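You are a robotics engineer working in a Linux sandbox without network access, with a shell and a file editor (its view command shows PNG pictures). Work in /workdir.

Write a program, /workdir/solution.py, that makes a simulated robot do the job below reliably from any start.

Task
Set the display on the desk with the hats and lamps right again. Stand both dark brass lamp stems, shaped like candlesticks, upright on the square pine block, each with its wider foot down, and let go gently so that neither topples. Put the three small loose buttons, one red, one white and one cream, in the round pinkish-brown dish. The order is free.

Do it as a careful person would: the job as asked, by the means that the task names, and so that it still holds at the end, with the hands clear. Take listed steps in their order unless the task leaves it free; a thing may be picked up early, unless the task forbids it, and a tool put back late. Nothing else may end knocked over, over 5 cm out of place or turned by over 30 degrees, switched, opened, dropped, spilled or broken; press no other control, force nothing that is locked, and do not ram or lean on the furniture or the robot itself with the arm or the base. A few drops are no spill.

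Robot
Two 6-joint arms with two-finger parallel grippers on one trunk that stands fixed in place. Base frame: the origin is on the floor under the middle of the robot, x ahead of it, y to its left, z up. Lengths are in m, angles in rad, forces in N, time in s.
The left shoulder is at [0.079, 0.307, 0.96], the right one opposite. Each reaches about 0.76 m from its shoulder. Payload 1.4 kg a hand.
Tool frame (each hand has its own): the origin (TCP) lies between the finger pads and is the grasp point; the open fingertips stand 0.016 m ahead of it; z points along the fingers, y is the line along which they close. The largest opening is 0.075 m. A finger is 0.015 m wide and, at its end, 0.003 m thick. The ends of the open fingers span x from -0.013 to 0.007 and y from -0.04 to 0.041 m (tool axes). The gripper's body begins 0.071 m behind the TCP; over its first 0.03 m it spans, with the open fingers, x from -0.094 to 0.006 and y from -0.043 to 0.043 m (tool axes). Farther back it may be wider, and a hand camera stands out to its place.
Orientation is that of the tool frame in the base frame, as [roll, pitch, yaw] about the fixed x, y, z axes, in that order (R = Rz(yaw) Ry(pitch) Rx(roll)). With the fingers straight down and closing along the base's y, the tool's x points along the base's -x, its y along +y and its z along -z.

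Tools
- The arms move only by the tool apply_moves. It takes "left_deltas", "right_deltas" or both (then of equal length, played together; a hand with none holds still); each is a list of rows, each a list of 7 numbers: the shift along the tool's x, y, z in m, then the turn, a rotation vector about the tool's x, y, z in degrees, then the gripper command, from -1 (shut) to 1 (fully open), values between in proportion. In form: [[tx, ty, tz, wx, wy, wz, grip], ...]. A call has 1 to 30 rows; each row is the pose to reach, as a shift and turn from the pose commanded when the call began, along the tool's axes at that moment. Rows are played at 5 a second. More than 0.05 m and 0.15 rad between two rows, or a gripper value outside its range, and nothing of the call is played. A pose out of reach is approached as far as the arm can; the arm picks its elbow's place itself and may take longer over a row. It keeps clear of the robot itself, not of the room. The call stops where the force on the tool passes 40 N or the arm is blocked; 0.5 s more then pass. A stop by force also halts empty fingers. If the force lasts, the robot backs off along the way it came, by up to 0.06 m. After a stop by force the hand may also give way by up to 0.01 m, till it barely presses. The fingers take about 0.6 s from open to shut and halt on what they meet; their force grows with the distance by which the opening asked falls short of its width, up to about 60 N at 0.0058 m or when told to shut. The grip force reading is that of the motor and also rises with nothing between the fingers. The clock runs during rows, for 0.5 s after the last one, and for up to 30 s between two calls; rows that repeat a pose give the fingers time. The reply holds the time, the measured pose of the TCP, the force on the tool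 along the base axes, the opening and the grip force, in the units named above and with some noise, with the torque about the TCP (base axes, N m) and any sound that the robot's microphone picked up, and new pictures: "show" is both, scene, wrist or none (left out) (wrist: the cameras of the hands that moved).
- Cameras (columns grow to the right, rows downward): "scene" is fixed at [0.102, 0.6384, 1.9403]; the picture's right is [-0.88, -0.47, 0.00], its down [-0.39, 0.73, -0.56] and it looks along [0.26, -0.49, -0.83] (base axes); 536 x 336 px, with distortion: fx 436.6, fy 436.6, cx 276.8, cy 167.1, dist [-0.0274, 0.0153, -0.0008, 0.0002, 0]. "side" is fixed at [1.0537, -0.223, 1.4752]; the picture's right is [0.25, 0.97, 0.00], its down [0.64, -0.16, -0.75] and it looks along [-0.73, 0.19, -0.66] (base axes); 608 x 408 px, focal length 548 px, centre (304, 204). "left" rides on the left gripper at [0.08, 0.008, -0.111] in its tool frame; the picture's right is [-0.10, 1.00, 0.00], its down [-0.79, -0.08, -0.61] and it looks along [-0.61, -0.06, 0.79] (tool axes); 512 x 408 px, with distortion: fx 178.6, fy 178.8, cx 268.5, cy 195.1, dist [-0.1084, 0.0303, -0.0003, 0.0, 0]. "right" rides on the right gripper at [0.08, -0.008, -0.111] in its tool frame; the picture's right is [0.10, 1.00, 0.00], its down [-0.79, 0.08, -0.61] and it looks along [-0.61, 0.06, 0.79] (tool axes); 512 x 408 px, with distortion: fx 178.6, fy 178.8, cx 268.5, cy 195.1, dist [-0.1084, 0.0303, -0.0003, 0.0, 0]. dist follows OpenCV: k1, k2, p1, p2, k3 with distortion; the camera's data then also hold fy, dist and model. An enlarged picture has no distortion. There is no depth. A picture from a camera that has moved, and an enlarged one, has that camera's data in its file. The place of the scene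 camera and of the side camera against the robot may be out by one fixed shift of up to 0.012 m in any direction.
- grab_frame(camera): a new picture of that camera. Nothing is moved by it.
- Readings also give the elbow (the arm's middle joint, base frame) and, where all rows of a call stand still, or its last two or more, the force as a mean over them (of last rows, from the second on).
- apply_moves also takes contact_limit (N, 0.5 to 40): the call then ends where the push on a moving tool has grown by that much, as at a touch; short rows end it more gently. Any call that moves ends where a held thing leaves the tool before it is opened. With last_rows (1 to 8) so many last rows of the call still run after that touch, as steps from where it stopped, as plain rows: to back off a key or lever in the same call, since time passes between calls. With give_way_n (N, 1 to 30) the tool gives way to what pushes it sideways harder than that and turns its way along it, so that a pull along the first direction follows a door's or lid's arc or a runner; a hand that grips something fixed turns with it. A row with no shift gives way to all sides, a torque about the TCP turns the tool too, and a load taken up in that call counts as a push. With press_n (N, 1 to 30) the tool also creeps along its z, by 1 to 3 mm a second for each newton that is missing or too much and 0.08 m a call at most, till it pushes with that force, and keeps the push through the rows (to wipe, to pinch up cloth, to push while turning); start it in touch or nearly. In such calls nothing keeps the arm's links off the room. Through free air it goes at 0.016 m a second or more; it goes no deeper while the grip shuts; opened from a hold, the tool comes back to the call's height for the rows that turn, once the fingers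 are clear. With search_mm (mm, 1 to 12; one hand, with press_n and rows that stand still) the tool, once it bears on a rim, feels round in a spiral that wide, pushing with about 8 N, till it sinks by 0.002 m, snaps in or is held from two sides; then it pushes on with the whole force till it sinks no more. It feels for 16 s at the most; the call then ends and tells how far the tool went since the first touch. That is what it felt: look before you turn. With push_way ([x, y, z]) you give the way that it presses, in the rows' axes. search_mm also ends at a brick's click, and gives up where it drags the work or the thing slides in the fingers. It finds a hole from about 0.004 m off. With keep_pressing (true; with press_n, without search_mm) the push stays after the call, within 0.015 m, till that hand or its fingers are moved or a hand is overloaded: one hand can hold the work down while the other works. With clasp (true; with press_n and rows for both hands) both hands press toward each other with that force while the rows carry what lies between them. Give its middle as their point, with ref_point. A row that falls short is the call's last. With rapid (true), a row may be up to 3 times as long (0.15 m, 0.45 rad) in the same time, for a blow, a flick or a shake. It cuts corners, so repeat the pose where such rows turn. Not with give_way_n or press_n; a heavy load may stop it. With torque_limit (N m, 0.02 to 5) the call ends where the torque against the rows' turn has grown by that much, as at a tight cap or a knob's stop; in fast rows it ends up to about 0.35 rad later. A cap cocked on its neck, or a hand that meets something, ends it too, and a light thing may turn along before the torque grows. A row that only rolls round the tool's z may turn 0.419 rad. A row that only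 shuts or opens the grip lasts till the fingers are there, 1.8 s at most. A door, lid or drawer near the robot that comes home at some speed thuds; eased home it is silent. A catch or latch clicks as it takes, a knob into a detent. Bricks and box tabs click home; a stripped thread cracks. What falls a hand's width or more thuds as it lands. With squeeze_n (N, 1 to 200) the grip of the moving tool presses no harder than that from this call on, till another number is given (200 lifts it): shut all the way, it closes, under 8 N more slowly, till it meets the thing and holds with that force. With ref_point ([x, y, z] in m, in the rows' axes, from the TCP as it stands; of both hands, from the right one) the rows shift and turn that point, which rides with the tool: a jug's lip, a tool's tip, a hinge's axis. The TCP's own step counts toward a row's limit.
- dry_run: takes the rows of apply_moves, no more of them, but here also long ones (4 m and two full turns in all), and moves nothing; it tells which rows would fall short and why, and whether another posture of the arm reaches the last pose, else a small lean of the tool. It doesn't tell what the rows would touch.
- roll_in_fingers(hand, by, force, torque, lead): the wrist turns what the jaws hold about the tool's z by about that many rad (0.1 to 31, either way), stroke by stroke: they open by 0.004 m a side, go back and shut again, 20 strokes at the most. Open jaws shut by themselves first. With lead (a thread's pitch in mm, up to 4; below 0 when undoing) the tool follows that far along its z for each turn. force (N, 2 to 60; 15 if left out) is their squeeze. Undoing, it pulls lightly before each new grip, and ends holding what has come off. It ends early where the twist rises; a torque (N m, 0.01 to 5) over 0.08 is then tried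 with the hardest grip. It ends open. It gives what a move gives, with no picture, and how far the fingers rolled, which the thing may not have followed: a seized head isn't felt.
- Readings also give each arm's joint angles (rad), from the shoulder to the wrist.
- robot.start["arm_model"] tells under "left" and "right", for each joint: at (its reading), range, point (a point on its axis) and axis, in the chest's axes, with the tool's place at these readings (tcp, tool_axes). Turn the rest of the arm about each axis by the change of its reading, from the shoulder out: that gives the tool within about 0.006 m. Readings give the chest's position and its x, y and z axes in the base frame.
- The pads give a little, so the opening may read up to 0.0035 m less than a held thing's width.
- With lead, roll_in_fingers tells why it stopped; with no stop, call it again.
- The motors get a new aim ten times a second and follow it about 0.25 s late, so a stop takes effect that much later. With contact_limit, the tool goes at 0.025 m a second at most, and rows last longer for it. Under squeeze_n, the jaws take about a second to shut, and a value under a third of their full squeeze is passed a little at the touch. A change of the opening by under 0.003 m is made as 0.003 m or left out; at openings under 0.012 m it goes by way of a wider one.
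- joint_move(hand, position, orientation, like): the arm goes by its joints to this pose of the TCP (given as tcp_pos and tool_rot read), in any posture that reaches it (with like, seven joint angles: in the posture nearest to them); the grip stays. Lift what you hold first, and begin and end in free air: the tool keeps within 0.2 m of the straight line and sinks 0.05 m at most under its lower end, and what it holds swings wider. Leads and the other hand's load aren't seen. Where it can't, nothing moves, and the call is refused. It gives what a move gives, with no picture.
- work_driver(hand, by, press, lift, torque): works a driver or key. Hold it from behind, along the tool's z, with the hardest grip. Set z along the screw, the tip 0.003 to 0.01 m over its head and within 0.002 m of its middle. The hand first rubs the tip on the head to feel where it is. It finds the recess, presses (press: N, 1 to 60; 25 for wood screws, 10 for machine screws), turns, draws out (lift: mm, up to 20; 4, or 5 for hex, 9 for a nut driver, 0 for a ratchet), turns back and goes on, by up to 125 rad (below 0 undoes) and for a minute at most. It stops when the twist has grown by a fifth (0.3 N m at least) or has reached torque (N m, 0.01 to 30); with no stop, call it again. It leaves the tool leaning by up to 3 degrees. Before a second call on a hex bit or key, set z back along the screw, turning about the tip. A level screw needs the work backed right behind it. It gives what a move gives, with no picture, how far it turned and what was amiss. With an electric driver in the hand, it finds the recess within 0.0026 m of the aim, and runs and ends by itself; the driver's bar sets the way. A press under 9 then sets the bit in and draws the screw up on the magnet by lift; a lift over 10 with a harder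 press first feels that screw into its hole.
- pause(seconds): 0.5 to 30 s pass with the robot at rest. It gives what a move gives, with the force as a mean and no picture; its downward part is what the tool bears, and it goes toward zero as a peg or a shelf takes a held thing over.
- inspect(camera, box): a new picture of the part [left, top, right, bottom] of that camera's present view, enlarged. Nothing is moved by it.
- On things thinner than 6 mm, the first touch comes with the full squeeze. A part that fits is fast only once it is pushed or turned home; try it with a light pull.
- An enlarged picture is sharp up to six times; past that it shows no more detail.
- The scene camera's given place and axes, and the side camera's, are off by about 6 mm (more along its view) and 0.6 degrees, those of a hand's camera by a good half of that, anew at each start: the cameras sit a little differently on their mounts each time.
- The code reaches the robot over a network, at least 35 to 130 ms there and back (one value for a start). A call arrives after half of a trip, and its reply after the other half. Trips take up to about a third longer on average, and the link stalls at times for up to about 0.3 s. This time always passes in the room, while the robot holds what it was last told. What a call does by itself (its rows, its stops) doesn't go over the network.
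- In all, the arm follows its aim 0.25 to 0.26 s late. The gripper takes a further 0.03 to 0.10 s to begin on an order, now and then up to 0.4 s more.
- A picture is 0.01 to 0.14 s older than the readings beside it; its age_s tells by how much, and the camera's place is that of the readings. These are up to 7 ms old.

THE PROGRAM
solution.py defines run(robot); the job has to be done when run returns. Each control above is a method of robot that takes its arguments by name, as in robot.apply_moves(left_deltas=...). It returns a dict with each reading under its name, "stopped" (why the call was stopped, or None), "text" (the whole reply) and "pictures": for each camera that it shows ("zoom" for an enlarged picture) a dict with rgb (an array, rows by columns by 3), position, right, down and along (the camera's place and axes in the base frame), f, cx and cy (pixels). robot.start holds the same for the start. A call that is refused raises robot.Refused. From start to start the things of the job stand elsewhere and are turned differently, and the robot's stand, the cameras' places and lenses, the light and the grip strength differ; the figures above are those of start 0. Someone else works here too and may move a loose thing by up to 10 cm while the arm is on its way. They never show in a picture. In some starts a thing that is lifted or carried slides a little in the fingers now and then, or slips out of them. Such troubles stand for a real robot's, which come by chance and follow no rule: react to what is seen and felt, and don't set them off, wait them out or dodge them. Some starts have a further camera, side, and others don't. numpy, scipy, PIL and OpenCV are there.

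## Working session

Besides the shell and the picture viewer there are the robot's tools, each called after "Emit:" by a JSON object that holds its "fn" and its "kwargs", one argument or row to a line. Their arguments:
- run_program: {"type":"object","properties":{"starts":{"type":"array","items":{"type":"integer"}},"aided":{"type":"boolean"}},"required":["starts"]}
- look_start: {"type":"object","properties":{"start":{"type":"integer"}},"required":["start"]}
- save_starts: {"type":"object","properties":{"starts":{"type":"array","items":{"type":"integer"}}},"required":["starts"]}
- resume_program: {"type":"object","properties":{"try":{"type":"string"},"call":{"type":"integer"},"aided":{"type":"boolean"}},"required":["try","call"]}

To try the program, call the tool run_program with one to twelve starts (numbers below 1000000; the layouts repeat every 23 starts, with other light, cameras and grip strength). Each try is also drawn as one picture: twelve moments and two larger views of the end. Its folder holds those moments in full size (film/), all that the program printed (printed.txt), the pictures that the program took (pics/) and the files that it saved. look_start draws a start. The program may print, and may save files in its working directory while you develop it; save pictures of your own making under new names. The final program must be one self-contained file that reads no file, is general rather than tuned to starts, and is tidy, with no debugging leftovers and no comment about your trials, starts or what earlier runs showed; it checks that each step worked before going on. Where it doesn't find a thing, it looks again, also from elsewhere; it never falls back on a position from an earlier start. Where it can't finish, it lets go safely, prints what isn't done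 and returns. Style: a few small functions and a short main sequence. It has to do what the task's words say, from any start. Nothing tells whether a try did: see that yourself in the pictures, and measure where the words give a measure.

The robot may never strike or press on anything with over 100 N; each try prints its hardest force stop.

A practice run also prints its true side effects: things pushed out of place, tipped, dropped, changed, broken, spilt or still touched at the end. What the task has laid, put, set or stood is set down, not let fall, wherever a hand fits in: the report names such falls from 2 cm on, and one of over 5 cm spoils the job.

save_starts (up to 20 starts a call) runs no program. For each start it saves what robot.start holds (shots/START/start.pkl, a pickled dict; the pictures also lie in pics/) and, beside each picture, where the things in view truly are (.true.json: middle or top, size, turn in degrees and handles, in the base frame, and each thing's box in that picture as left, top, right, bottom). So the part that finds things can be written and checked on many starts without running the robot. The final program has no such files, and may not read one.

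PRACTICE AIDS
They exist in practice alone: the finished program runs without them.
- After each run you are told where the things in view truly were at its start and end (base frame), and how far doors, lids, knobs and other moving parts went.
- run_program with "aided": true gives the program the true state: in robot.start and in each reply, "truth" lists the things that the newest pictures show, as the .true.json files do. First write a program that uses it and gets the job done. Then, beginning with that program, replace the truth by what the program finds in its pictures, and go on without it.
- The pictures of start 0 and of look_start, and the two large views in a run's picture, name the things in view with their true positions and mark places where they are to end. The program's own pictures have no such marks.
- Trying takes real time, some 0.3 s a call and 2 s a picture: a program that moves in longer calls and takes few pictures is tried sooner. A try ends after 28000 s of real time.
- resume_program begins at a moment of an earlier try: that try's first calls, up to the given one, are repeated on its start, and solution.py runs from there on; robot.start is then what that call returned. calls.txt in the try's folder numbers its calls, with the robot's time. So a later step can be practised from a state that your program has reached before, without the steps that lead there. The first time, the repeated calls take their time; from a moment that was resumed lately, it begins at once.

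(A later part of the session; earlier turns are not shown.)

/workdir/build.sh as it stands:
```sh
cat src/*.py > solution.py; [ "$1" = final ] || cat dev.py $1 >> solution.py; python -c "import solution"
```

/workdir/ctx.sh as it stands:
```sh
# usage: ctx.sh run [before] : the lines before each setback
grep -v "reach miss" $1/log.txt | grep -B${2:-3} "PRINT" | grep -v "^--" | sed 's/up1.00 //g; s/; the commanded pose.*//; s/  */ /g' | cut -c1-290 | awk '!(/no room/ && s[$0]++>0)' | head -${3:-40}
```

Emit:
{"fn": "run_program", "kwargs": {
  "starts": [46,48,49,52,58,59,66,67],
  "aided": true
}}

```text
start 46: the program ran to its end; ended at 588 s after 263 calls; force stops 0; side effects: none; picture: runs/016_start46/film.png
truly, at the start (base frame, m): tarnished brass stem middle [0.59, 0.148, 0.832], turned -65.0 degrees; pine lamp plinth middle [0.491, 0.032, 0.777], turned -135.0 degrees; tarnished brass stem middle [0.466, -0.209, 0.832], turned -137.0 degrees; red button middle [0.53, -0.218, 0.762], turned -161.0 degrees; pin dish middle [0.525, -0.097, 0.772], turned -135.0 degrees; white button middle [0.598, -0.197, 0.762], turned -165.0 degrees; cream button middle [0.564, -0.331, 0.762], turned -92.0 degrees; needle book middle [0.403, -0.092, 0.767], turned -125.0 degrees; sketch pad middle [0.382, -0.608, 0.959], turned -127.0 degrees; black felt cloche middle [0.714, -0.262, 0.835], turned -135.0 degrees; candle bulb middle [0.689, -0.038, 1.107], turned -135.0 degrees; tapered stone lamp middle [0.689, -0.038, 0.912], turned -135.0 degrees
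truly, at the end (base frame, m): tarnished brass stem middle [0.529, 0.029, 0.867], turned -75.0 degrees; pine lamp plinth middle [0.491, 0.032, 0.777], turned -135.0 degrees; tarnished brass stem middle [0.455, 0.033, 0.867], turned -44.0 degrees; red button middle [0.538, -0.097, 0.766], turned -124.0 degrees; pin dish middle [0.525, -0.097, 0.772], turned -135.0 degrees; white button middle [0.519, -0.081, 0.766], turned -77.0 degrees; cream button middle [0.522, -0.108, 0.769], turned -146.0 degrees; needle book middle [0.402, -0.093, 0.767], turned -124.0 degrees; sketch pad middle [0.382, -0.608, 0.959], turned -127.0 degrees; black felt cloche middle [0.714, -0.262, 0.835], turned -135.0 degrees; candle bulb middle [0.689, -0.038, 1.107], turned -135.0 degrees; tapered stone lamp middle [0.689, -0.038, 0.912], turned -135.0 degrees
truly, parts that move: desk drawer three slides from 0 (shut) to 287 (open) mm: 0 at the start, 0 to 0 on the way, 0 at the end
Looking again: DEV DROP
Looking again: the stem did not come down in its place

start 48: the program ran to its end; ended at 1753 s after 675 calls; force stops 0; side effects: dull stem1 tipped; dull stem1 was dropped, not set down; tarnished brass stem was let fall 8 cm into its place; picture: runs/016_start48/film.png
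truly, at the start (base frame, m): tarnished brass stem middle [0.539, 0.149, 0.832], turned 56.0 degrees; pine lamp plinth middle [0.456, 0.067, 0.777], turned -135.0 degrees; tarnished brass stem middle [0.439, -0.175, 0.832], turned -27.0 degrees; red button middle [0.525, -0.199, 0.762], turned 9.0 degrees; pin dish middle [0.505, -0.097, 0.772], turned 52.0 degrees; white button middle [0.488, -0.247, 0.762], turned -70.0 degrees; cream button middle [0.537, -0.282, 0.762], turned -11.0 degrees; needle book middle [0.368, -0.056, 0.767], turned -125.0 degrees; sketch pad middle [0.347, -0.573, 0.959], turned -127.0 degrees; candle bulb middle [0.653, -0.003, 1.107], turned -135.0 degrees; black felt cloche middle [0.679, -0.226, 0.835], turned -135.0 degrees; tapered stone lamp middle [0.653, -0.003, 0.912], turned -135.0 degrees
truly, at the end (base frame, m): tarnished brass stem middle [0.582, 0.172, 0.777], turned 134.0 degrees; pine lamp plinth middle [0.456, 0.067, 0.777], turned -135.0 degrees; tarnished brass stem middle [0.492, 0.068, 0.867], turned 9.0 degrees; red button middle [0.492, -0.112, 0.769], turned 85.0 degrees; pin dish middle [0.505, -0.097, 0.772], turned 52.0 degrees; white button middle [0.495, -0.091, 0.766], turned -82.0 degrees; cream button middle [0.521, -0.103, 0.766], turned -123.0 degrees; needle book middle [0.368, -0.056, 0.767], turned -125.0 degrees; sketch pad middle [0.347, -0.573, 0.959], turned -127.0 degrees; candle bulb middle [0.653, -0.003, 1.107], turned -135.0 degrees; black felt cloche middle [0.679, -0.226, 0.835], turned -135.0 degrees; tapered stone lamp middle [0.653, -0.003, 0.912], turned -135.0 degrees
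truly, parts that move: desk drawer three slides from 0 (shut) to 287 (open) mm: 0 at the start, 0 to 0 on the way, 0 at the end; desk drawer two slides from 0 (shut) to 287 (open) mm: 0 at the start, 0 to 0 on the way, 0 at the end
Looking again: DEV DROP
Looking again: the left hand is held up
Looking again: the left hand is held up
Looking again: the left hand falls short
Looking again: the left hand is held up
Looking again: the left hand is held up
Looking again: the left hand is held up
Looking again: the left hand is held up
Looking again: the left hand is held up
Looking again: the left hand is held up
Looking again: the left hand is held up
Looking again: there is no room to take the stem
Looking again: there is no room to take the stem
Looking again: there is no room to take the stem
Not done: only 1 of 2 stems are in place at the block

start 49: the program ran to its end; ended at 496 s after 235 calls; force stops 0; side effects: none; picture: runs/016_start49/film.png
truly, at the start (base frame, m): tarnished brass stem middle [0.562, 0.142, 0.832], turned 121.0 degrees; pine lamp plinth middle [0.456, -0.003, 0.777], turned -135.0 degrees; tarnished brass stem middle [0.441, -0.246, 0.832], turned 112.0 degrees; red button middle [0.503, -0.276, 0.762], turned -32.0 degrees; pin dish middle [0.49, -0.132, 0.772], turned -135.0 degrees; white button middle [0.519, -0.331, 0.762], turned 34.0 degrees; cream button middle [0.565, -0.184, 0.762], turned 45.0 degrees; needle book middle [0.368, -0.127, 0.767], turned -125.0 degrees; sketch pad middle [0.347, -0.643, 0.959], turned -127.0 degrees; black felt cloche middle [0.679, -0.297, 0.835], turned -135.0 degrees; candle bulb middle [0.653, -0.073, 1.107], turned -135.0 degrees; tapered stone lamp middle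 [0.653, -0.073, 0.912], turned -135.0 degrees
truly, at the end (base frame, m): tarnished brass stem middle [0.493, -0.002, 0.867], turned 103.0 degrees; pine lamp plinth middle [0.456, -0.003, 0.777], turned -135.0 degrees; tarnished brass stem middle [0.42, -0.003, 0.867], turned -117.0 degrees; red button middle [0.485, -0.118, 0.766], turned 17.0 degrees; pin dish middle [0.49, -0.132, 0.772], turned -134.0 degrees; white button middle [0.486, -0.142, 0.769], turned -35.0 degrees; cream button middle [0.504, -0.13, 0.766], turned 76.0 degrees; needle book middle [0.368, -0.127, 0.767], turned -125.0 degrees; sketch pad middle [0.347, -0.643, 0.959], turned -127.0 degrees; black felt cloche middle [0.679, -0.297, 0.835], turned -135.0 degrees; candle bulb middle [0.653, -0.073, 1.107], turned -135.0 degrees; tapered stone lamp middle [0.653, -0.073, 0.912], turned -135.0 degrees
truly, parts that move: desk drawer three slides from 0 (shut) to 287 (open) mm: 0 at the start, 0 to 0 on the way, 0 at the end
Looking again: DEV DROP

start 52: the program ran to its end; ended at 1731 s after 681 calls; force stops 0; side effects: none; picture: runs/016_start52/film.png
truly, at the start (base frame, m): tarnished brass stem middle [0.528, 0.087, 0.832], turned 45.0 degrees; pine lamp plinth middle [0.456, -0.003, 0.777], turned -135.0 degrees; tarnished brass stem middle [0.422, -0.204, 0.832], turned 133.0 degrees; red button middle [0.537, -0.355, 0.762], turned 105.0 degrees; pin dish middle [0.49, -0.132, 0.772], turned -135.0 degrees; white button middle [0.541, -0.231, 0.762], turned -124.0 degrees; cream button middle [0.436, -0.274, 0.762], turned -114.0 degrees; needle book middle [0.368, -0.127, 0.767], turned -125.0 degrees; candle bulb middle [0.653, -0.073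, 1.107], turned -135.0 degrees; black felt cloche middle [0.679, -0.297, 0.835], turned -135.0 degrees; tapered stone lamp middle [0.653, -0.073, 0.912], turned -135.0 degrees; sketch pad middle [0.347, -0.643, 0.959], turned -127.0 degrees
truly, at the end (base frame, m): tarnished brass stem middle [0.433, -0.016, 0.867], turned -26.0 degrees; pine lamp plinth middle [0.456, -0.003, 0.777], turned -135.0 degrees; tarnished brass stem middle [0.496, -0.002, 0.867], turned 154.0 degrees; red button middle [0.505, -0.132, 0.766], turned -12.0 degrees; pin dish middle [0.49, -0.132, 0.772], turned -135.0 degrees; white button middle [0.482, -0.144, 0.766], turned 100.0 degrees; cream button middle [0.488, -0.124, 0.769], turned 54.0 degrees; needle book middle [0.368, -0.127, 0.767], turned -125.0 degrees; candle bulb middle [0.653, -0.073, 1.107], turned -135.0 degrees; black felt cloche middle [0.679, -0.297, 0.835], turned -135.0 degrees; tapered stone lamp middle [0.653, -0.073, 0.912], turned -135.0 degrees; sketch pad middle [0.347, -0.643, 0.959], turned -127.0 degrees
truly, parts that move: desk drawer three slides from 0 (shut) to 287 (open) mm: 0 at the start, 0 to 0 on the way, 0 at the end; desk drawer two slides from 0 (shut) to 287 (open) mm: 0 at the start, 0 to 0 on the way, 0 at the end
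Looking again: DEV DROP
Looking again: the left hand is held up
Looking again: the left hand is held up
Looking again: there is no clear way
Looking again: the left hand is held up
Looking again: the left hand is held up
Looking again: the left hand is held up
Looking again: the button is not seen where it was
Looking again: the left hand is held up
Looking again: the left hand is held up
Looking again: the left hand is held up
Looking again: the left hand is held up
Looking again: the block is not seen where it was

start 58: the program ran to its end; ended at 1282 s after 488 calls; force stops 0; side effects: none; picture: runs/016_start58/film.png
truly, at the start (base frame, m): tarnished brass stem middle [0.581, 0.146, 0.832], turned -80.0 degrees; pine lamp plinth middle [0.421, 0.032, 0.777], turned -135.0 degrees; tarnished brass stem middle [0.395, -0.173, 0.832], turned 4.0 degrees; red button middle [0.427, -0.249, 0.762], turned -126.0 degrees; pin dish middle [0.455, -0.097, 0.772], turned -135.0 degrees; white button middle [0.456, -0.285, 0.762], turned 180.0 degrees; cream button middle [0.54, -0.167, 0.762], turned 166.0 degrees; needle book middle [0.332, -0.092, 0.767], turned -125.0 degrees; sketch pad middle [0.311, -0.608, 0.959], turned -127.0 degrees; black felt cloche middle [0.643, -0.262, 0.835], turned -135.0 degrees; candle bulb middle [0.618, -0.038, 1.107], turned -135.0 degrees; tapered stone lamp middle [0.618, -0.038, 0.912], turned -135.0 degrees; yellow cloth roll middle [0.668, -0.477, 1.125], turned -135.0 degrees; bare shade frame middle [0.705, 0.238, 1.061], turned -135.0 degrees
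truly, at the end (base frame, m): tarnished brass stem middle [0.455, 0.025, 0.867], turned -161.0 degrees; pine lamp plinth middle [0.421, 0.032, 0.777], turned -135.0 degrees; tarnished brass stem middle [0.384, 0.034, 0.867], turned -3.0 degrees; red button middle [0.446, -0.109, 0.766], turned -119.0 degrees; pin dish middle [0.455, -0.097, 0.772], turned -135.0 degrees; white button middle [0.465, -0.099, 0.766], turned -164.0 degrees; cream button middle [0.45, -0.086, 0.769], turned -165.0 degrees; needle book middle [0.332, -0.092, 0.767], turned -125.0 degrees; sketch pad middle [0.311, -0.608, 0.959], turned -127.0 degrees; black felt cloche middle [0.643, -0.262, 0.835], turned -135.0 degrees; candle bulb middle [0.618, -0.038, 1.107], turned -135.0 degrees; tapered stone lamp middle [0.618, -0.038, 0.912], turned -135.0 degrees; yellow cloth roll middle [0.668, -0.477, 1.125], turned -135.0 degrees
truly, parts that move: desk drawer three slides from 0 (shut) to 287 (open) mm: 0 at the start, 0 to 0 on the way, 0 at the end
Looking again: DEV DROP
Looking again: stopped in row 4 (left hand): the arm was blocked (forearm on something outside); the commanded pose is now the measured one
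Looking again: stopped in row 7 (left hand): the arm was blocked (forearm on something outside); the commanded pose is now the measured one
Looking again: stopped in row 4 (right hand): the held thing left the tool; the commanded pose is now the measured one
Looking again: stopped in row 4 (left hand): the arm was blocked (forearm on something outside); the commanded pose is now the measured one
Looking again: the block is not seen where it was
Looking again: the block is not seen where it was
Looking again: there is no room to take the button

start 59: the program ran to its end; ended at 767 s after 311 calls; force stops 0; side effects: none; picture: runs/016_start59/film.png
truly, at the start (base frame, m): tarnished brass stem middle [0.624, 0.187, 0.832], turned -19.0 degrees; pine lamp plinth middle [0.491, 0.032, 0.777], turned -135.0 degrees; tarnished brass stem middle [0.462, -0.171, 0.832], turned 113.0 degrees; red button middle [0.537, -0.283, 0.762], turned -118.0 degrees; pin dish middle [0.525, -0.097, 0.772], turned -135.0 degrees; white button middle [0.604, -0.161, 0.762], turned -56.0 degrees; cream button middle [0.509, -0.243, 0.762], turned -43.0 degrees; needle book middle [0.403, -0.092, 0.767], turned -125.0 degrees; candle bulb middle [0.689, -0.038, 1.107], turned -135.0 degrees; sketch pad middle [0.382, -0.608, 0.959], turned -127.0 degrees
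truly, at the end (base frame, m): tarnished brass stem middle [0.466, 0.008, 0.867], turned -166.0 degrees; pine lamp plinth middle [0.491, 0.032, 0.777], turned -135.0 degrees; tarnished brass stem middle [0.528, 0.037, 0.867], turned 135.0 degrees; red button middle [0.54, -0.098, 0.766], turned 106.0 degrees; pin dish middle [0.525, -0.097, 0.772], turned -135.0 degrees; white button middle [0.519, -0.108, 0.77], turned -42.0 degrees; cream button middle [0.519, -0.091, 0.766], turned -109.0 degrees; needle book middle [0.403, -0.092, 0.767], turned -125.0 degrees; candle bulb middle [0.689, -0.038, 1.107], turned -135.0 degrees; tapered stone lamp middle [0.689, -0.038, 0.912], turned -135.0 degrees
truly, parts that move: desk drawer three slides from 0 (shut) to 287 (open) mm: 0 at the start, 0 to 0 on the way, 0 at the end; desk drawer two slides from 0 (shut) to 287 (open) mm: 0 at the start, 0 to 0 on the way, 0 at the end
Looking again: stopped in row 6 (right hand): the held thing left the tool; the commanded pose is now the measured one
Looking again: stopped in row 6 (left hand): the held thing left the tool; the commanded pose is now the measured one
Looking again: DEV DROP

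start 66: the program ran to its end; ended at 639 s after 261 calls; force stops 0; side effects: none; picture: runs/016_start66/film.png
truly, at the start (base frame, m): tarnished brass stem middle [0.571, 0.139, 0.832], turned 134.0 degrees; pine lamp plinth middle [0.456, -0.003, 0.777], turned -135.0 degrees; tarnished brass stem middle [0.429, -0.242, 0.832], turned 83.0 degrees; red button middle [0.57, -0.167, 0.762], turned -172.0 degrees; pin dish middle [0.49, -0.132, 0.772], turned -135.0 degrees; white button middle [0.538, -0.353, 0.762], turned 166.0 degrees; cream button middle [0.502, -0.297, 0.762], turned -137.0 degrees; needle book middle [0.368, -0.127, 0.767], turned -125.0 degrees; black felt cloche middle [0.679, -0.297, 0.835], turned -135.0 degrees; candle bulb middle [0.653, -0.073, 1.107], turned -135.0 degrees; tapered stone lamp middle [0.653, -0.073, 0.912], turned -135.0 degrees; sketch pad middle [0.347, -0.643, 0.959], turned -127.0 degrees
truly, at the end (base frame, m): tarnished brass stem middle [0.5, -0.005, 0.867], turned 83.0 degrees; pine lamp plinth middle [0.456, -0.003, 0.777], turned -135.0 degrees; tarnished brass stem middle [0.419, 0.001, 0.867], turned 93.0 degrees; red button middle [0.504, -0.131, 0.766], turned -134.0 degrees; pin dish middle [0.49, -0.132, 0.772], turned -135.0 degrees; white button middle [0.487, -0.146, 0.766], turned 34.0 degrees; cream button middle [0.484, -0.122, 0.766], turned 134.0 degrees; needle book middle [0.368, -0.127, 0.767], turned -125.0 degrees; candle bulb middle [0.653, -0.073, 1.107], turned -135.0 degrees; black felt cloche middle [0.679, -0.297, 0.835], turned -135.0 degrees; tapered stone lamp middle [0.653, -0.073, 0.912], turned -135.0 degrees; sketch pad middle [0.347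, -0.643, 0.959], turned -127.0 degrees
truly, parts that move: desk drawer three slides from 0 (shut) to 287 (open) mm: 0 at the start, 0 to 0 on the way, 0 at the end
Looking again: DEV DROP
Looking again: the block is not seen where it was

start 67: the program ran to its end; ended at 1499 s after 600 calls; force stops 0; side effects: dull stem1 tipped; dull stem1 on the floor; dull stem1 was dropped, not set down; tarnished brass stem was let fall 76 cm into its place; picture: runs/016_start67/film.png
truly, at the start (base frame, m): tarnished brass stem middle [0.595, 0.151, 0.832], turned 92.0 degrees; pine lamp plinth middle [0.514, 0.056, 0.777], turned 54.0 degrees; tarnished brass stem middle [0.417, -0.245, 0.832], turned -127.0 degrees; red button middle [0.545, -0.239, 0.762], turned 170.0 degrees; pin dish middle [0.49, -0.132, 0.772], turned -135.0 degrees; white button middle [0.58, -0.212, 0.762], turned -153.0 degrees; cream button middle [0.472, -0.272, 0.762], turned 17.0 degrees; needle book middle [0.368, -0.127, 0.767], turned -125.0 degrees; sketch pad middle [0.347, -0.643, 0.959], turned -127.0 degrees; black felt cloche middle [0.679, -0.297, 0.835], turned -135.0 degrees; candle bulb middle [0.653, -0.073, 1.107], turned -135.0 degrees; tapered stone lamp middle [0.653, -0.073, 0.912], turned -135.0 degrees
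truly, at the end (base frame, m): tarnished brass stem middle [0.68, 0.7, 0.017], turned -145.0 degrees; pine lamp plinth middle [0.513, 0.055, 0.777], turned 54.0 degrees; tarnished brass stem middle [0.549, 0.06, 0.867], turned -76.0 degrees; red button middle [0.477, -0.144, 0.766], turned -167.0 degrees; pin dish middle [0.49, -0.132, 0.772], turned -135.0 degrees; white button middle [0.479, -0.122, 0.766], turned -89.0 degrees; cream button middle [0.497, -0.133, 0.766], turned -2.0 degrees; needle book middle [0.368, -0.127, 0.767], turned -125.0 degrees; sketch pad middle [0.347, -0.643, 0.959], turned -127.0 degrees; black felt cloche middle [0.679, -0.297, 0.835], turned -135.0 degrees; candle bulb middle [0.653, -0.073, 1.107], turned -135.0 degrees; tapered stone lamp middle [0.653, -0.073, 0.912], turned -135.0 degrees
truly, parts that move: desk drawer three slides from 0 (shut) to 287 (open) mm: 0 at the start, 0 to 0 on the way, 0 at the end; desk drawer two slides from 0 (shut) to 287 (open) mm: 0 at the start, 0 to 0 on the way, 0 at the end
Looking again: stopped in row 6 (left hand): the held thing left the tool; the commanded pose is now the measured one
Looking again: DEV DROP
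Looking again: the block is not seen where it was
Looking again: the button is not seen where it was
Looking again: stopped in row 10 (left hand): the held thing left the tool; the commanded pose is now the measured one
Not done: only 1 of 2 stems are in place at the block
```

```bash
cd /workdir && sh build.sh; f(){ grep -v -E "reach miss|true " runs/$1/log.txt | sed 's/up1.00 //g; s/; the commanded pose.*//; s/  */ /g; s/\.[0-9]\([] ]\)/\1/g; s/; button.*//' | awk '/DEV DROP/{f=1} f' | cut -c1-190; }; f 016_start48 | grep -B7 -m2 "held up"; f 016_start48 | grep -E "best_take stem|take_stock" | sed 's/.*dish[^;]*;//' | sed -n 5,14p; echo; f 016_start52 | grep -B7 -m1 "held up"; echo;  f 016_start58 | grep -B5 -m1 "PRINT.*forearm"
```

```text
99 235s reach/_dropping l 7 [579 186 836] h44 t-8 l-27 w66 g0 [0 2 2] 
100 236s reach/_dropping l 3 [576 182 814] h44 t-9 l-26 w66 g0 [1 0 2] 
101 238s reach/_dropping l 2 [574 179 804] h44 t-9 l-26 w66 g0 [0 1 2] 
 best_fit sight stem shift [-0 0 -0] m0.84 (1s)
103 240s reach/_dropping l 3 [574 176. 791] h44 t-10 l-25 w66 g0 [-4 2 3] 
104 240s reach/_dropping l 2 [575. 175. 790] h45 t-10 l-25 w66 g1 [-9 3 5] 
105 242s reach/_dropping l 2 [576 175 791] h46 t-10 l-25 w66 g1 [-6 4 10] 
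PRINT Looking again: the left hand is held up
--
136 326s reach/_dropping l 7 [577. 187 833] h44 t-8 l-26 w66 g0 [-8 0 1] 
137 328s reach/_dropping l 3 [577. 182 816] h44 t-9 l-26 w66 g0 [-1 1 1] 
138 329s reach/_dropping l 2 [575 179 805] h44 t-9 l-26 w66 g0 [0 1 2] 
 best_fit sight stem shift [-1. 0 -0] m0.85 (1s)
140 331s reach/_dropping l 3 [575 174 791] h45 t-10 l-26 w66 g1 [-8 1 2] 
141 332s reach/_dropping l 2 [576. 174 790] h45 t-10 l-25 w66 g0 [-11 2 6] 
142 333s reach/_dropping l 2 [576 173 790] h45 t-10 l-25 w66 g1 [-10 3 9] 
PRINT Looking again: the left hand is held up
 stem [531. 120 779] up-0.05 m0.81; stem [ 429 -189 761] m0.70
 best_take stem right [ 431 -189 841] h6 t50 l0 rate 0.95 (6s)
 best_take stem left [582 169 778] h44 t-9 l-26 rate 0.85 (2s)
 stem [493 50 794] m0.82; stem [532 105 778] up-0.04 m0.74
 best_take stem left [585 153 778] h42 t-8 l-26 rate 0.70 (2s)
 stem [494 52 794] m0.83; stem [531 107 779] up-0.04 m0.74
 best_take stem left [585 155 778] h42 t-8 l-26 rate 0.72 (2s)
 stem [492 51 795] m0.78; stem [530 106 780] up-0.04 m0.77
 best_take stem left [584. 153 780] h42 t-8 l-26 rate 0.74 (2s)
 stem [493 52 793] m0.80; stem [531 107 779] up-0.04 m0.72

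98 223s reach/_dropping l 7 [578 113 836] h45 t-9 l-26 w67 g0 [-3 1 1] 
99 224s reach/_dropping l 3 [580 109 818] h45 t-9 l-26 w67 g0 [0 0 2] 
100 225s reach/_dropping l 2 [577. 108 807. ] h45 t-9 l-26 w67 g0 [0 1 1] 
 best_fit sight stem shift [-0 1 -0] m0.84 (1s)
102 227s reach/_dropping l 3 [579. 103 791] h46 t-9 l-25 w67 g0 [-8 2 2] 
103 228s reach/_dropping l 2 [578 103 790] h46 t-9 l-25 w67 g1 [-1 2 6] 
104 229s reach/_dropping l 2 [579 103. 790] h46 t-10 l-25 w68 g1 [-11 6 9] 
PRINT Looking again: the left hand is held up

97 228s travel/_dropping l 23 [542 164 899] h45 t-7 l-20 w69 g0 [-4 1 -1] 
 best_fit sight stem shift [-0 0 4] m0.86 (1s)
99 231s reach/_dropping l 7 [557 145 845] h45 t-7 l-22 w69 g0 [-1 0 3] 
100 232s reach/_dropping l 4 [571 139 840. ] h44 t-4 l-25 w69 g0 [-1 0 6] 
101 234s reach/_dropping l 4 [579 136 841. ] h43 t-2 l-26 w69 g0 [1 0 1] stopped in row 4 (left hand): the arm was blocked (forearm on something outside)
PRINT Looking again: stopped in row 4 (left hand): the arm was blocked (forearm on something outside)
```

View /workdir/runs/016_start48/film.png

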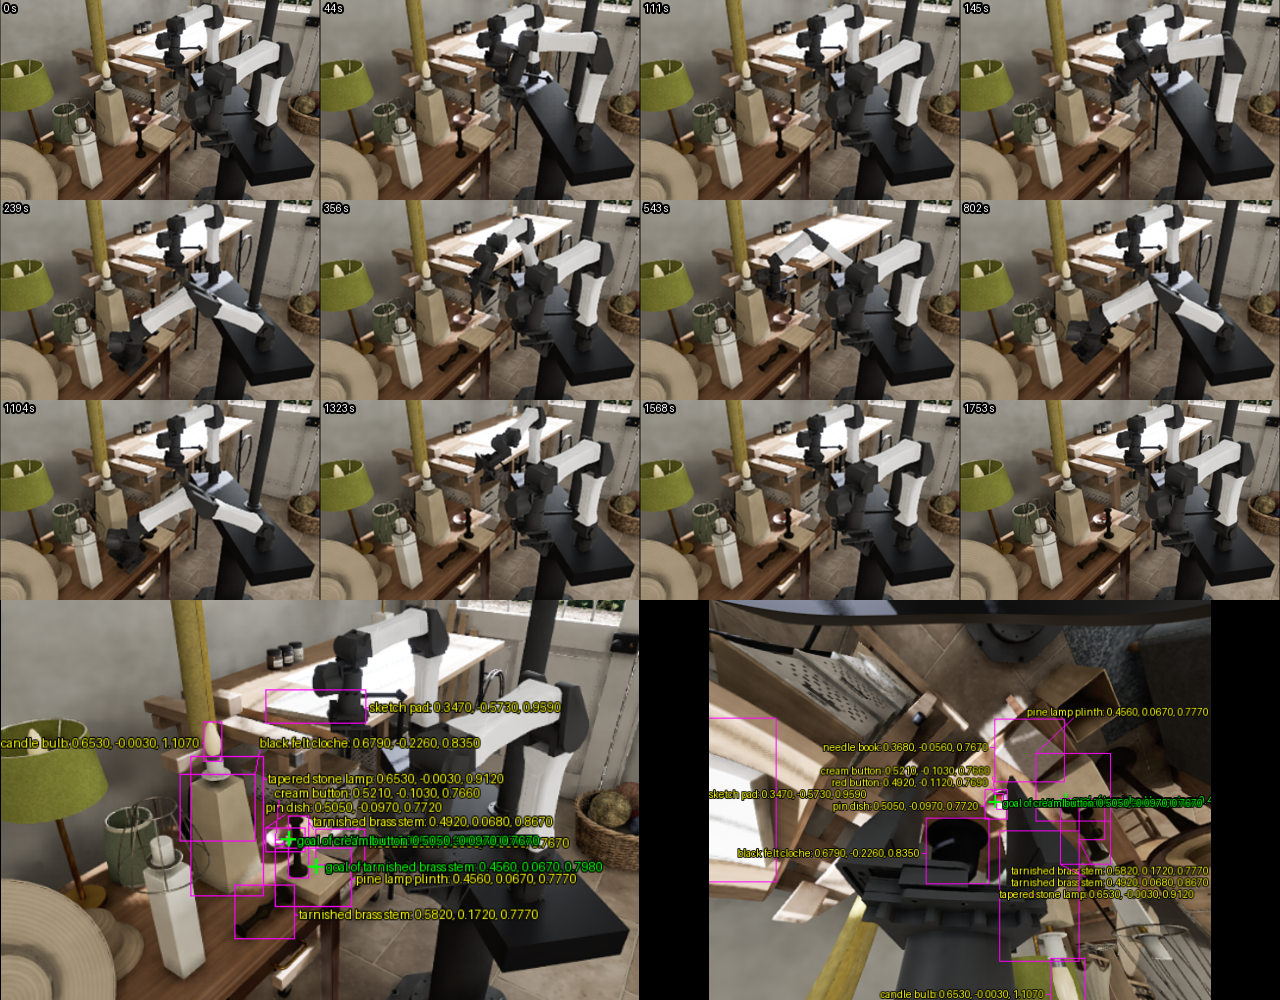

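```bash
cd /workdir && ls && cat build.sh && wc -l src/* && cat src/a_arm.py src/b_cal.py
```

```text
an1.py
an2.py
ba.pkl
ba.py
build.sh
cache
ctx.sh
dev.py
devlib.py
dishtrack.py
drop.py
e1.py
ed.py
lay.py
log.txt
manh.py
mkresume.py
mont.py
o1.txt
o2.txt
off.py
old3.py
ov.py
pics
pics.py
probe.py
research.pkl
resume.py
rp.py
runs
shots
solution.py
src
src_v1
src_v2
src_v3
src_v4
start0
t1.py
t10.py
t11.py
t12.py
t13.py
t14.py
t15.py
t16.py
t17.py
t18.py
t19.py
t2.py
t20.py
t21.py
t22.py
t23.py
t24.py
t25.py
t26.py
t27.py
t28.py
t29.py
t3.py
t30.py
t31.py
t32.py
t33.py
t34.py
t35.py
t36.py
t37.py
t38.py
t39.py
t4.py
t40.py
t41.py
t42.py
t43.py
t44.py
t45.py
t46.py
t47.py
t48.py
t49.py
t5.py
t50.py
t51.py
t52.py
t53.py
t54.py
t55.py
t56.py
t57.py
t58.py
t59.py
t6.py
t60.py
t61.py
t62.py
t63.py
t64.py
t65.py
t66.py
t67.py
t7.py
t8.py
t9.py
truepose.py
cat src/*.py > solution.py; [ "$1" = final ] || cat dev.py $1 >> solution.py; python -c "import solution"
  288 src/a_arm.py
   39 src/b_cal.py
  187 src/c_see.py
   37 src/d_map.py
  178 src/e_plan.py
  244 src/f_job.py
  973 total
"""Stand both lamp stems on the pine block and put the three buttons in the dish."""
import contextlib
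import functools
import itertools
from dataclasses import dataclass

import cv2
import numpy as np
from scipy import ndimage
from scipy.optimize import least_squares
from scipy.signal import fftconvolve
from scipy.spatial import ConvexHull, KDTree
from scipy.spatial.transform import Rotation

DESK = 0.76
UP = np.array([0.0, 0.0, 1.0])
OPEN = 0.075
ELBOW = 3
STRETCHED = 0.35  # the least elbow angle that is used
# Likely sizes of an arm's errors: joint offsets, joint sags, base shift and turn, camera shift and turn.
ERROR_SIZES = np.repeat([0.05, 0.02, 0.007, 0.01, 0.003, 0.005], [7, 7, 3, 3, 3, 3])


# ---------------------------------------------------------------- geometry

def pose(position=(0, 0, 0), turn=(0, 0, 0)):
    """A 4x4 pose from a position and a rotation matrix or vector."""
    out = np.eye(4)
    out[:3, :3] = turn if np.ndim(turn) == 2 else cv2.Rodrigues(np.array(turn, float))[0]
    out[:3, 3] = position
    return out


def placed(frames, points):
    """Points as carried by a pose, or by each of many poses."""
    return np.insert(points, 3, 1, axis=-1) @ frames[..., :3, :].swapaxes(-1, -2)


def unit(vectors):
    return vectors / (np.linalg.norm(vectors, axis=-1, keepdims=True) + 1e-12)


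def gap(start, end):
    """The shift and the rotation vector from one pose to another, in base axes."""
    turn = Rotation.from_matrix(end[..., :3, :3] @ start[..., :3, :3].swapaxes(-1, -2))
    return end[..., :3, 3] - start[..., :3, 3], turn.as_rotvec()


def distance(start, end):
    return np.linalg.norm(end[..., :3, 3] - start[..., :3, 3], axis=-1)


def spins(step):
    """Turns about the vertical, all the way round in steps of so many degrees."""
    return np.array([pose(turn=angle * UP) for angle in np.radians(np.arange(0, 360, step))])


def hand_pose(position, heading, tilt, roll=0):
    """Fingers down, then swung forward by tilt toward heading (degrees)."""
    turn = Rotation.from_euler("ZYZ", [heading, 180 - tilt, roll], degrees=True)
    return pose(position, turn.as_matrix())


def offset(tool, up=0, back=0):
    """A hand's pose, raised and drawn back along its fingers."""
    return pose(up * UP) @ tool @ pose([0, 0, -back])


def hand_parts(opening):
    """Corners of the hand's convex parts in the tool frame: fingers, body, barrel, stalk, camera."""
    def box(*spans):
        return np.array(list(itertools.product(*spans)))
    finger = np.vstack([box((-0.01, 0.007), (0, 0.004), [0.016]),
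                        box((-0.09, 0.007), (0, 0.026), (-0.058, -0.075))]) + [0, opening / 2, 0]
    return [finger, finger * [1, -1, 1], box((-0.094, 0.007), (-0.045, 0.045), (-0.071, -0.095)),
            box((-0.076, -0.014), (-0.03, 0.03), (-0.09, -0.17)),
            box((-0.014, 0.08), (-0.012, 0.012), (-0.118, -0.132)),
            placed(pose([0.08, 0, -0.111], [0, -0.66, 0]), box((-0.012, 0.012), (-0.019, 0.019), (-0.024, 0)))]


def skin(pieces, step=0.004):
    """Points spread over the corners, edges and faces of convex pieces."""
    weights = sorted(((a, b, 24 - a - b) for a in range(25) for b in range(25 - a)), key=np.count_nonzero)
    faces = np.vstack([piece[ConvexHull(piece).simplices] for piece in pieces])
    points = np.einsum("wc,fcx->wfx", weights, faces).reshape(-1, 3) / 24
    return points[np.unique(np.round(points / step), axis=0, return_index=True)[1]]


@functools.cache
def hand_skin(opening):
    return skin(hand_parts(opening), 0.012)


# ---------------------------------------------------------------- arms and cameras

class Setback(Exception):
    """A step did not go as planned."""


class Arm:
    """One arm. Its joint angles are as read; its poses are true ones, by the calibration."""

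    def __init__(self, robot, side):
        self.robot, self.side, self.reply = robot, side, robot.start
        model = robot.start["arm_model"][side]
        chest = pose(robot.start["chest position"], np.transpose(robot.start["chest axes"]))
        self.axes = unit(np.array(model["axis"]) @ chest[:3, :3].T)
        self.pivots = placed(chest, model["point"])
        self.twists = np.zeros((7, 4, 4))
        self.twists[:, :3, :3] = np.cross(np.eye(3), self.axes[:, None])
        self.twists[:, :3, 3] = np.cross(self.pivots, self.axes)
        self.rest = np.array(model["at"])
        self.home = chest @ pose(model["tcp"], Rotation.from_matrix(model["tool_axes"]).inv().as_matrix())
        self.limits = np.transpose(model["range"]) + np.outer([0.06, -0.06], self.axes.any(axis=1))
        self.limits[0, ELBOW] = STRETCHED
        self.set_errors(np.zeros(len(ERROR_SIZES)))
        self.opening = OPEN
        self.load = None  # the thing in the fingers; its frame is then relative to the tool
        self.origin = None  # where the load was taken from

    def set_errors(self, errors):
        self.errors = errors
        self.offsets, self.sags = errors[:7], errors[7:14]
        self.base, self.mount = (pose(*part) for part in errors[14:].reshape(2, 2, 3))

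    @property
    def joints(self):
        return np.array(self.reply[f"{self.side}_joint angles"])

    @property
    def width(self):
        return self.reply[f"{self.side}_grip_width"]

    @property
    def tool(self):
        return self.posture(self.joints)[0]

    def chain(self, joints, base=np.eye(4)):
        """The tool's pose and each joint's axis and pivot, for a faultless arm."""
        angles = (joints - self.rest)[..., None, None]
        steps = np.eye(4) + np.sin(angles) * self.twists + (1 - np.cos(angles)) * (self.twists @ self.twists)
        links = np.stack([*itertools.accumulate(steps.swapaxes(0, -3), np.matmul, initial=base)][1:], axis=-3)
        axes, pivots = ((links[..., :3, :3] * own[:, None]).sum(axis=-1) for own in (self.axes, self.pivots))
        return links[..., -1, :, :] @ self.home, axes, pivots + links[..., :3, 3]

    def posture(self, joints):
        """The same for this arm, with its offsets and its sag under the hand's weight."""
        tool, axes, pivots = self.chain(joints)
        levers = np.cross(axes, placed(tool, [[-0.044, 0, -0.12]]) - pivots)[..., 2]
        return self.chain(joints + self.offsets - self.sags * levers, self.base)

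    def links(self, joints):
        """Points along the middle of the upper arm, the forearm, the wrist and the wrist's motor."""
        _, axes, pivots = self.posture(joints)
        pivots[..., 5, :] -= 0.027 * axes[..., 5, :]
        return np.linspace(pivots[..., [1, 3, 4, 4], :], pivots[..., [3, 4, 6, 5], :], 9)

    def outward(self, frames):
        return unit((frames[..., :3, 3] - self.pivots[0]) * [1, 1, 0])

    def carried(self):
        """The load as it is in the room."""
        return Thing(self.load.kind, self.tool @ self.load.frame)

    def body(self, opening=None):
        """Points on the hand and its load, in the tool frame."""
        hand = hand_skin(round(opening or self.width, 3))
        return np.vstack([hand, self.load.points]) if self.load else hand

    def solve(self, targets, joints):
        """Joint angles for the poses, starting from the given ones, and which poses they reach."""
        for _ in range(25):
            tool, axes, pivots = self.posture(joints)
            miss = np.hstack(gap(tool, targets))
            rates = np.concatenate([np.cross(axes, tool[..., None, :3, 3] - pivots), axes], axis=-1)
            step = rates @ np.linalg.solve(rates.swapaxes(-1, -2) @ rates + 1e-3 * np.eye(6), miss[..., None])
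            joints = np.clip(joints + step[..., 0].clip(-0.4, 0.4), *self.limits)
        return joints, np.abs(miss).max(axis=-1) < 5e-4

    def aim(self, target):
        """Joint angles for one pose."""
        joints, reached = self.solve(np.array([target, target]), np.array([self.joints, self.rest]))
        if not reached.any():
            raise Setback(f"the place is out of the {self.side} hand's reach")
        return joints[reached.argmax()]

    def play(self, rows, openings=(), **options):
        openings = np.append(openings, [self.opening] * (len(rows) - len(openings)))
        options[f"{self.side}_deltas"] = np.column_stack([rows, (2 * openings / OPEN - 1).clip(-1, 1)]).tolist()
        try:
            self.reply = self.robot.apply_moves(**options)
        except self.robot.Refused as refusal:
            raise Setback(refusal) from refusal
        if self.reply["stopped"]:
            raise Setback(self.reply["stopped"])

    def follow(self, path, **options):
        """Move through a list of joint angles, five a second."""
        for part in np.array_split(path, 1 + len(path) // 29):
            aims = np.linalg.inv(self.chain(self.joints)[0]) @ self.chain(np.vstack([part, part[-1]]))[0]
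            shifts, turns = gap(np.eye(4), aims)
            self.play(np.hstack([shifts, np.degrees(turns)]), **options)
            if distance(self.tool, self.posture(part[-1])[0]) > 0.065:
                raise Setback(f"the {self.side} hand falls short")

    def path(self, stops, pace=0.02):
        """Joint angles from here through the stops, so close that the hand moves by pace at most."""
        path = [self.joints]
        for stop in stops:
            tools = self.chain(np.linspace(path[-1], stop, 7))[0]
            shift, turn = np.linalg.norm(gap(tools[:-1], tools[1:]), axis=2).max(axis=1)
            bend = abs(np.log(stop[ELBOW] / path[-1][ELBOW]))  # counts most where the arm is stretched
            path += list(np.linspace(path[-1], stop, 2 + int(max(6 * shift, 1.5 * turn, 0.5 * bend) / pace))[1:])
        return np.array(path[1:])

    def reach(self, target, tolerance=0.002):
        """Ease up to a pose nearby, making up for what the soft joints fall short by."""
        goal, misses = self.aim(target), [np.inf, np.inf]
        while tolerance < (miss := distance(self.tool, self.posture(goal)[0])) < 0.8 * misses[-2]:
            misses.append(miss)
            share = 0.7 if miss > 0.012 else 1
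            self.follow(self.path([self.joints + share * (goal - self.joints)], pace=0.012))
        if miss > tolerance + 0.006:
            raise Setback(f"the {self.side} hand is held up")

    def grip(self, opening, rows=1, **options):
        """Open or shut the fingers, over so many rows."""
        steps, self.opening = np.linspace(self.width, opening, rows + 1)[1:], opening
        self.play(np.zeros((rows + 2, 6)), steps, **options)

    def look(self, points=None):
        """A picture from the hand: the whole view, or enlarged to these points in the room."""
        if points is None:
            return View(self, self.robot.grab_frame(camera=self.side)["pictures"][self.side])
        whole = View(self, self.robot.start["pictures"][self.side])
        spots = whole.pixels(placed(self.correction(self.joints) @ self.home @ np.linalg.inv(self.tool), points))
        size = np.array(whole.rgb.shape[1::-1])
        half = size * np.clip(0.8 * (np.ptp(spots, axis=0) / size).max(), 0.1, 0.35)
        middle = np.clip((spots.min(axis=0) + spots.max(axis=0)) / 2, half, size - half)
        box = [int(edge) for edge in (*(middle - half), *(middle + half))]
        return View(self, self.robot.inspect(camera=self.side, box=box)["pictures"]["zoom"])

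    def correction(self, joints):
        """What turns a pose read at these joint angles into the true one."""
        return self.posture(joints)[0] @ np.linalg.inv(self.chain(joints)[0])


class View:
    """A hand camera's picture, with the lens and the posture it was taken in."""

    def __init__(self, arm, picture):
        self.arm, self.joints, self.rgb = arm, arm.joints, picture["rgb"]
        self.given = pose(picture["position"], np.transpose([picture[k] for k in ("right", "down", "along")]))
        self.lens = np.array([[picture["f"], 0, picture["cx"] - 0.5],
                              [0, picture.get("fy", picture["f"]), picture["cy"] - 0.5], [0, 0, 1]])
        self.distortion = np.array(picture.get("dist", np.zeros(5)), float)
        self.locate()
        self.free = np.ones(self.rgb.shape[:2], np.uint8)
        for part in hand_parts(arm.width)[:4]:
            self.hide(placed(arm.tool, part))

    def locate(self):
        self.camera = self.arm.correction(self.joints) @ self.given @ self.arm.mount

    def hide(self, points):
        """Leave out the part of the picture that a thing with these points covers."""
        hull = cv2.convexHull(self.pixels(points).astype(np.int32))
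        cv2.fillConvexPoly(self.free, hull, 0)
        cv2.polylines(self.free, [hull], True, 0, thickness=int(self.lens[0, 0] / 25))

    def pixels(self, points):
        local = placed(np.linalg.inv(self.camera), points)
        flat = local[..., :2] / np.maximum(local[..., 2:], np.linalg.norm(local[..., :2], axis=-1, keepdims=True) / 3)
        square = (flat ** 2).sum(axis=-1, keepdims=True)
        k1, k2, p1, p2, _ = self.distortion
        flat = flat * (1 + k1 * square + k2 * square ** 2 + 2 * flat @ [[p2], [p1]]) + square * [p2, p1]
        return flat * np.diag(self.lens)[:2] + self.lens[:2, 2]

    def rays(self, pixels):
        flat = cv2.undistortPointsIter(np.reshape(pixels, (-1, 1, 2)).astype(float), self.lens,
                                       self.distortion, None, None, (cv2.TERM_CRITERIA_COUNT, 40, 0))
        return unit(np.insert(flat[:, 0], 2, 1, axis=1))

    def colours(self, points):
        """The colours seen at a 2-D array of points, and where these are in plain view."""
        spots = self.pixels(points).astype(np.float32)
        return (cv2.remap(self.rgb.astype(np.float32), spots, None, cv2.INTER_LINEAR, None, cv2.BORDER_REPLICATE),
                cv2.remap(self.free, spots, None, cv2.INTER_NEAREST) > 0)


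def landmarks(view):
    grey = np.sqrt(cv2.cvtColor(view.rgb, cv2.COLOR_RGB2GRAY) * 255.0).astype(np.uint8)
    finder = cv2.SIFT_create(contrastThreshold=0.02, enable_precise_upscale=True)
    spots, looks = finder.detectAndCompute(grey, view.free)
    return view.rays([spot.pt for spot in spots]), np.sqrt(looks / looks.sum(axis=1, keepdims=True))


def calibrate(arms, views):
    """Fit the joints' and camera mounts' errors so that rays to the same landmark meet."""
    marks, pairs = [landmarks(view) for view in views], []
    for i, j in itertools.combinations(range(len(views)), 2):
        found = [(i, j, marks[i][0][best.queryIdx], marks[j][0][best.trainIdx])
                 for best, second in cv2.BFMatcher().knnMatch(marks[i][1], marks[j][1], k=2)
                 if best.distance < 0.7 * second.distance]
        if len(found) >= 10 and np.linalg.norm(gap(views[i].camera, views[j].camera)[0]) > 0.03:
            pairs += found
    first, second, first_ray, second_ray = (np.array(column) for column in zip(*pairs))
    spread = np.tile(ERROR_SIZES, len(arms))

    def misses(errors, tolerance):
        for arm, own in zip(arms, np.split(errors * spread, len(arms))):
            arm.set_errors(own)
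        for view in views:
            view.locate()
        cameras = np.array([view.camera for view in views])
        one = np.einsum("nij,nj->ni", cameras[first, :3, :3], first_ray)
        other = np.einsum("nij,nj->ni", cameras[second, :3, :3], second_ray)
        base = unit(cameras[second, :3, 3] - cameras[first, :3, 3])
        normals = np.cross(base, [one, other])
        miss = (normals[0] * other).sum(axis=1) / np.sqrt((normals ** 2).sum(axis=(0, 2))) / tolerance
        return np.concatenate([np.sign(miss) * np.sqrt(np.log1p(miss ** 2)), errors])

    errors = np.zeros(len(spread))
    for tolerance in (0.03, 0.008, 0.003):
        fit = least_squares(misses, errors, args=(tolerance,), max_nfev=12, ftol=1e-5)
        errors = fit.x
    return np.mean(np.abs(misses(errors, 0.003)) < 1), len(first)
```

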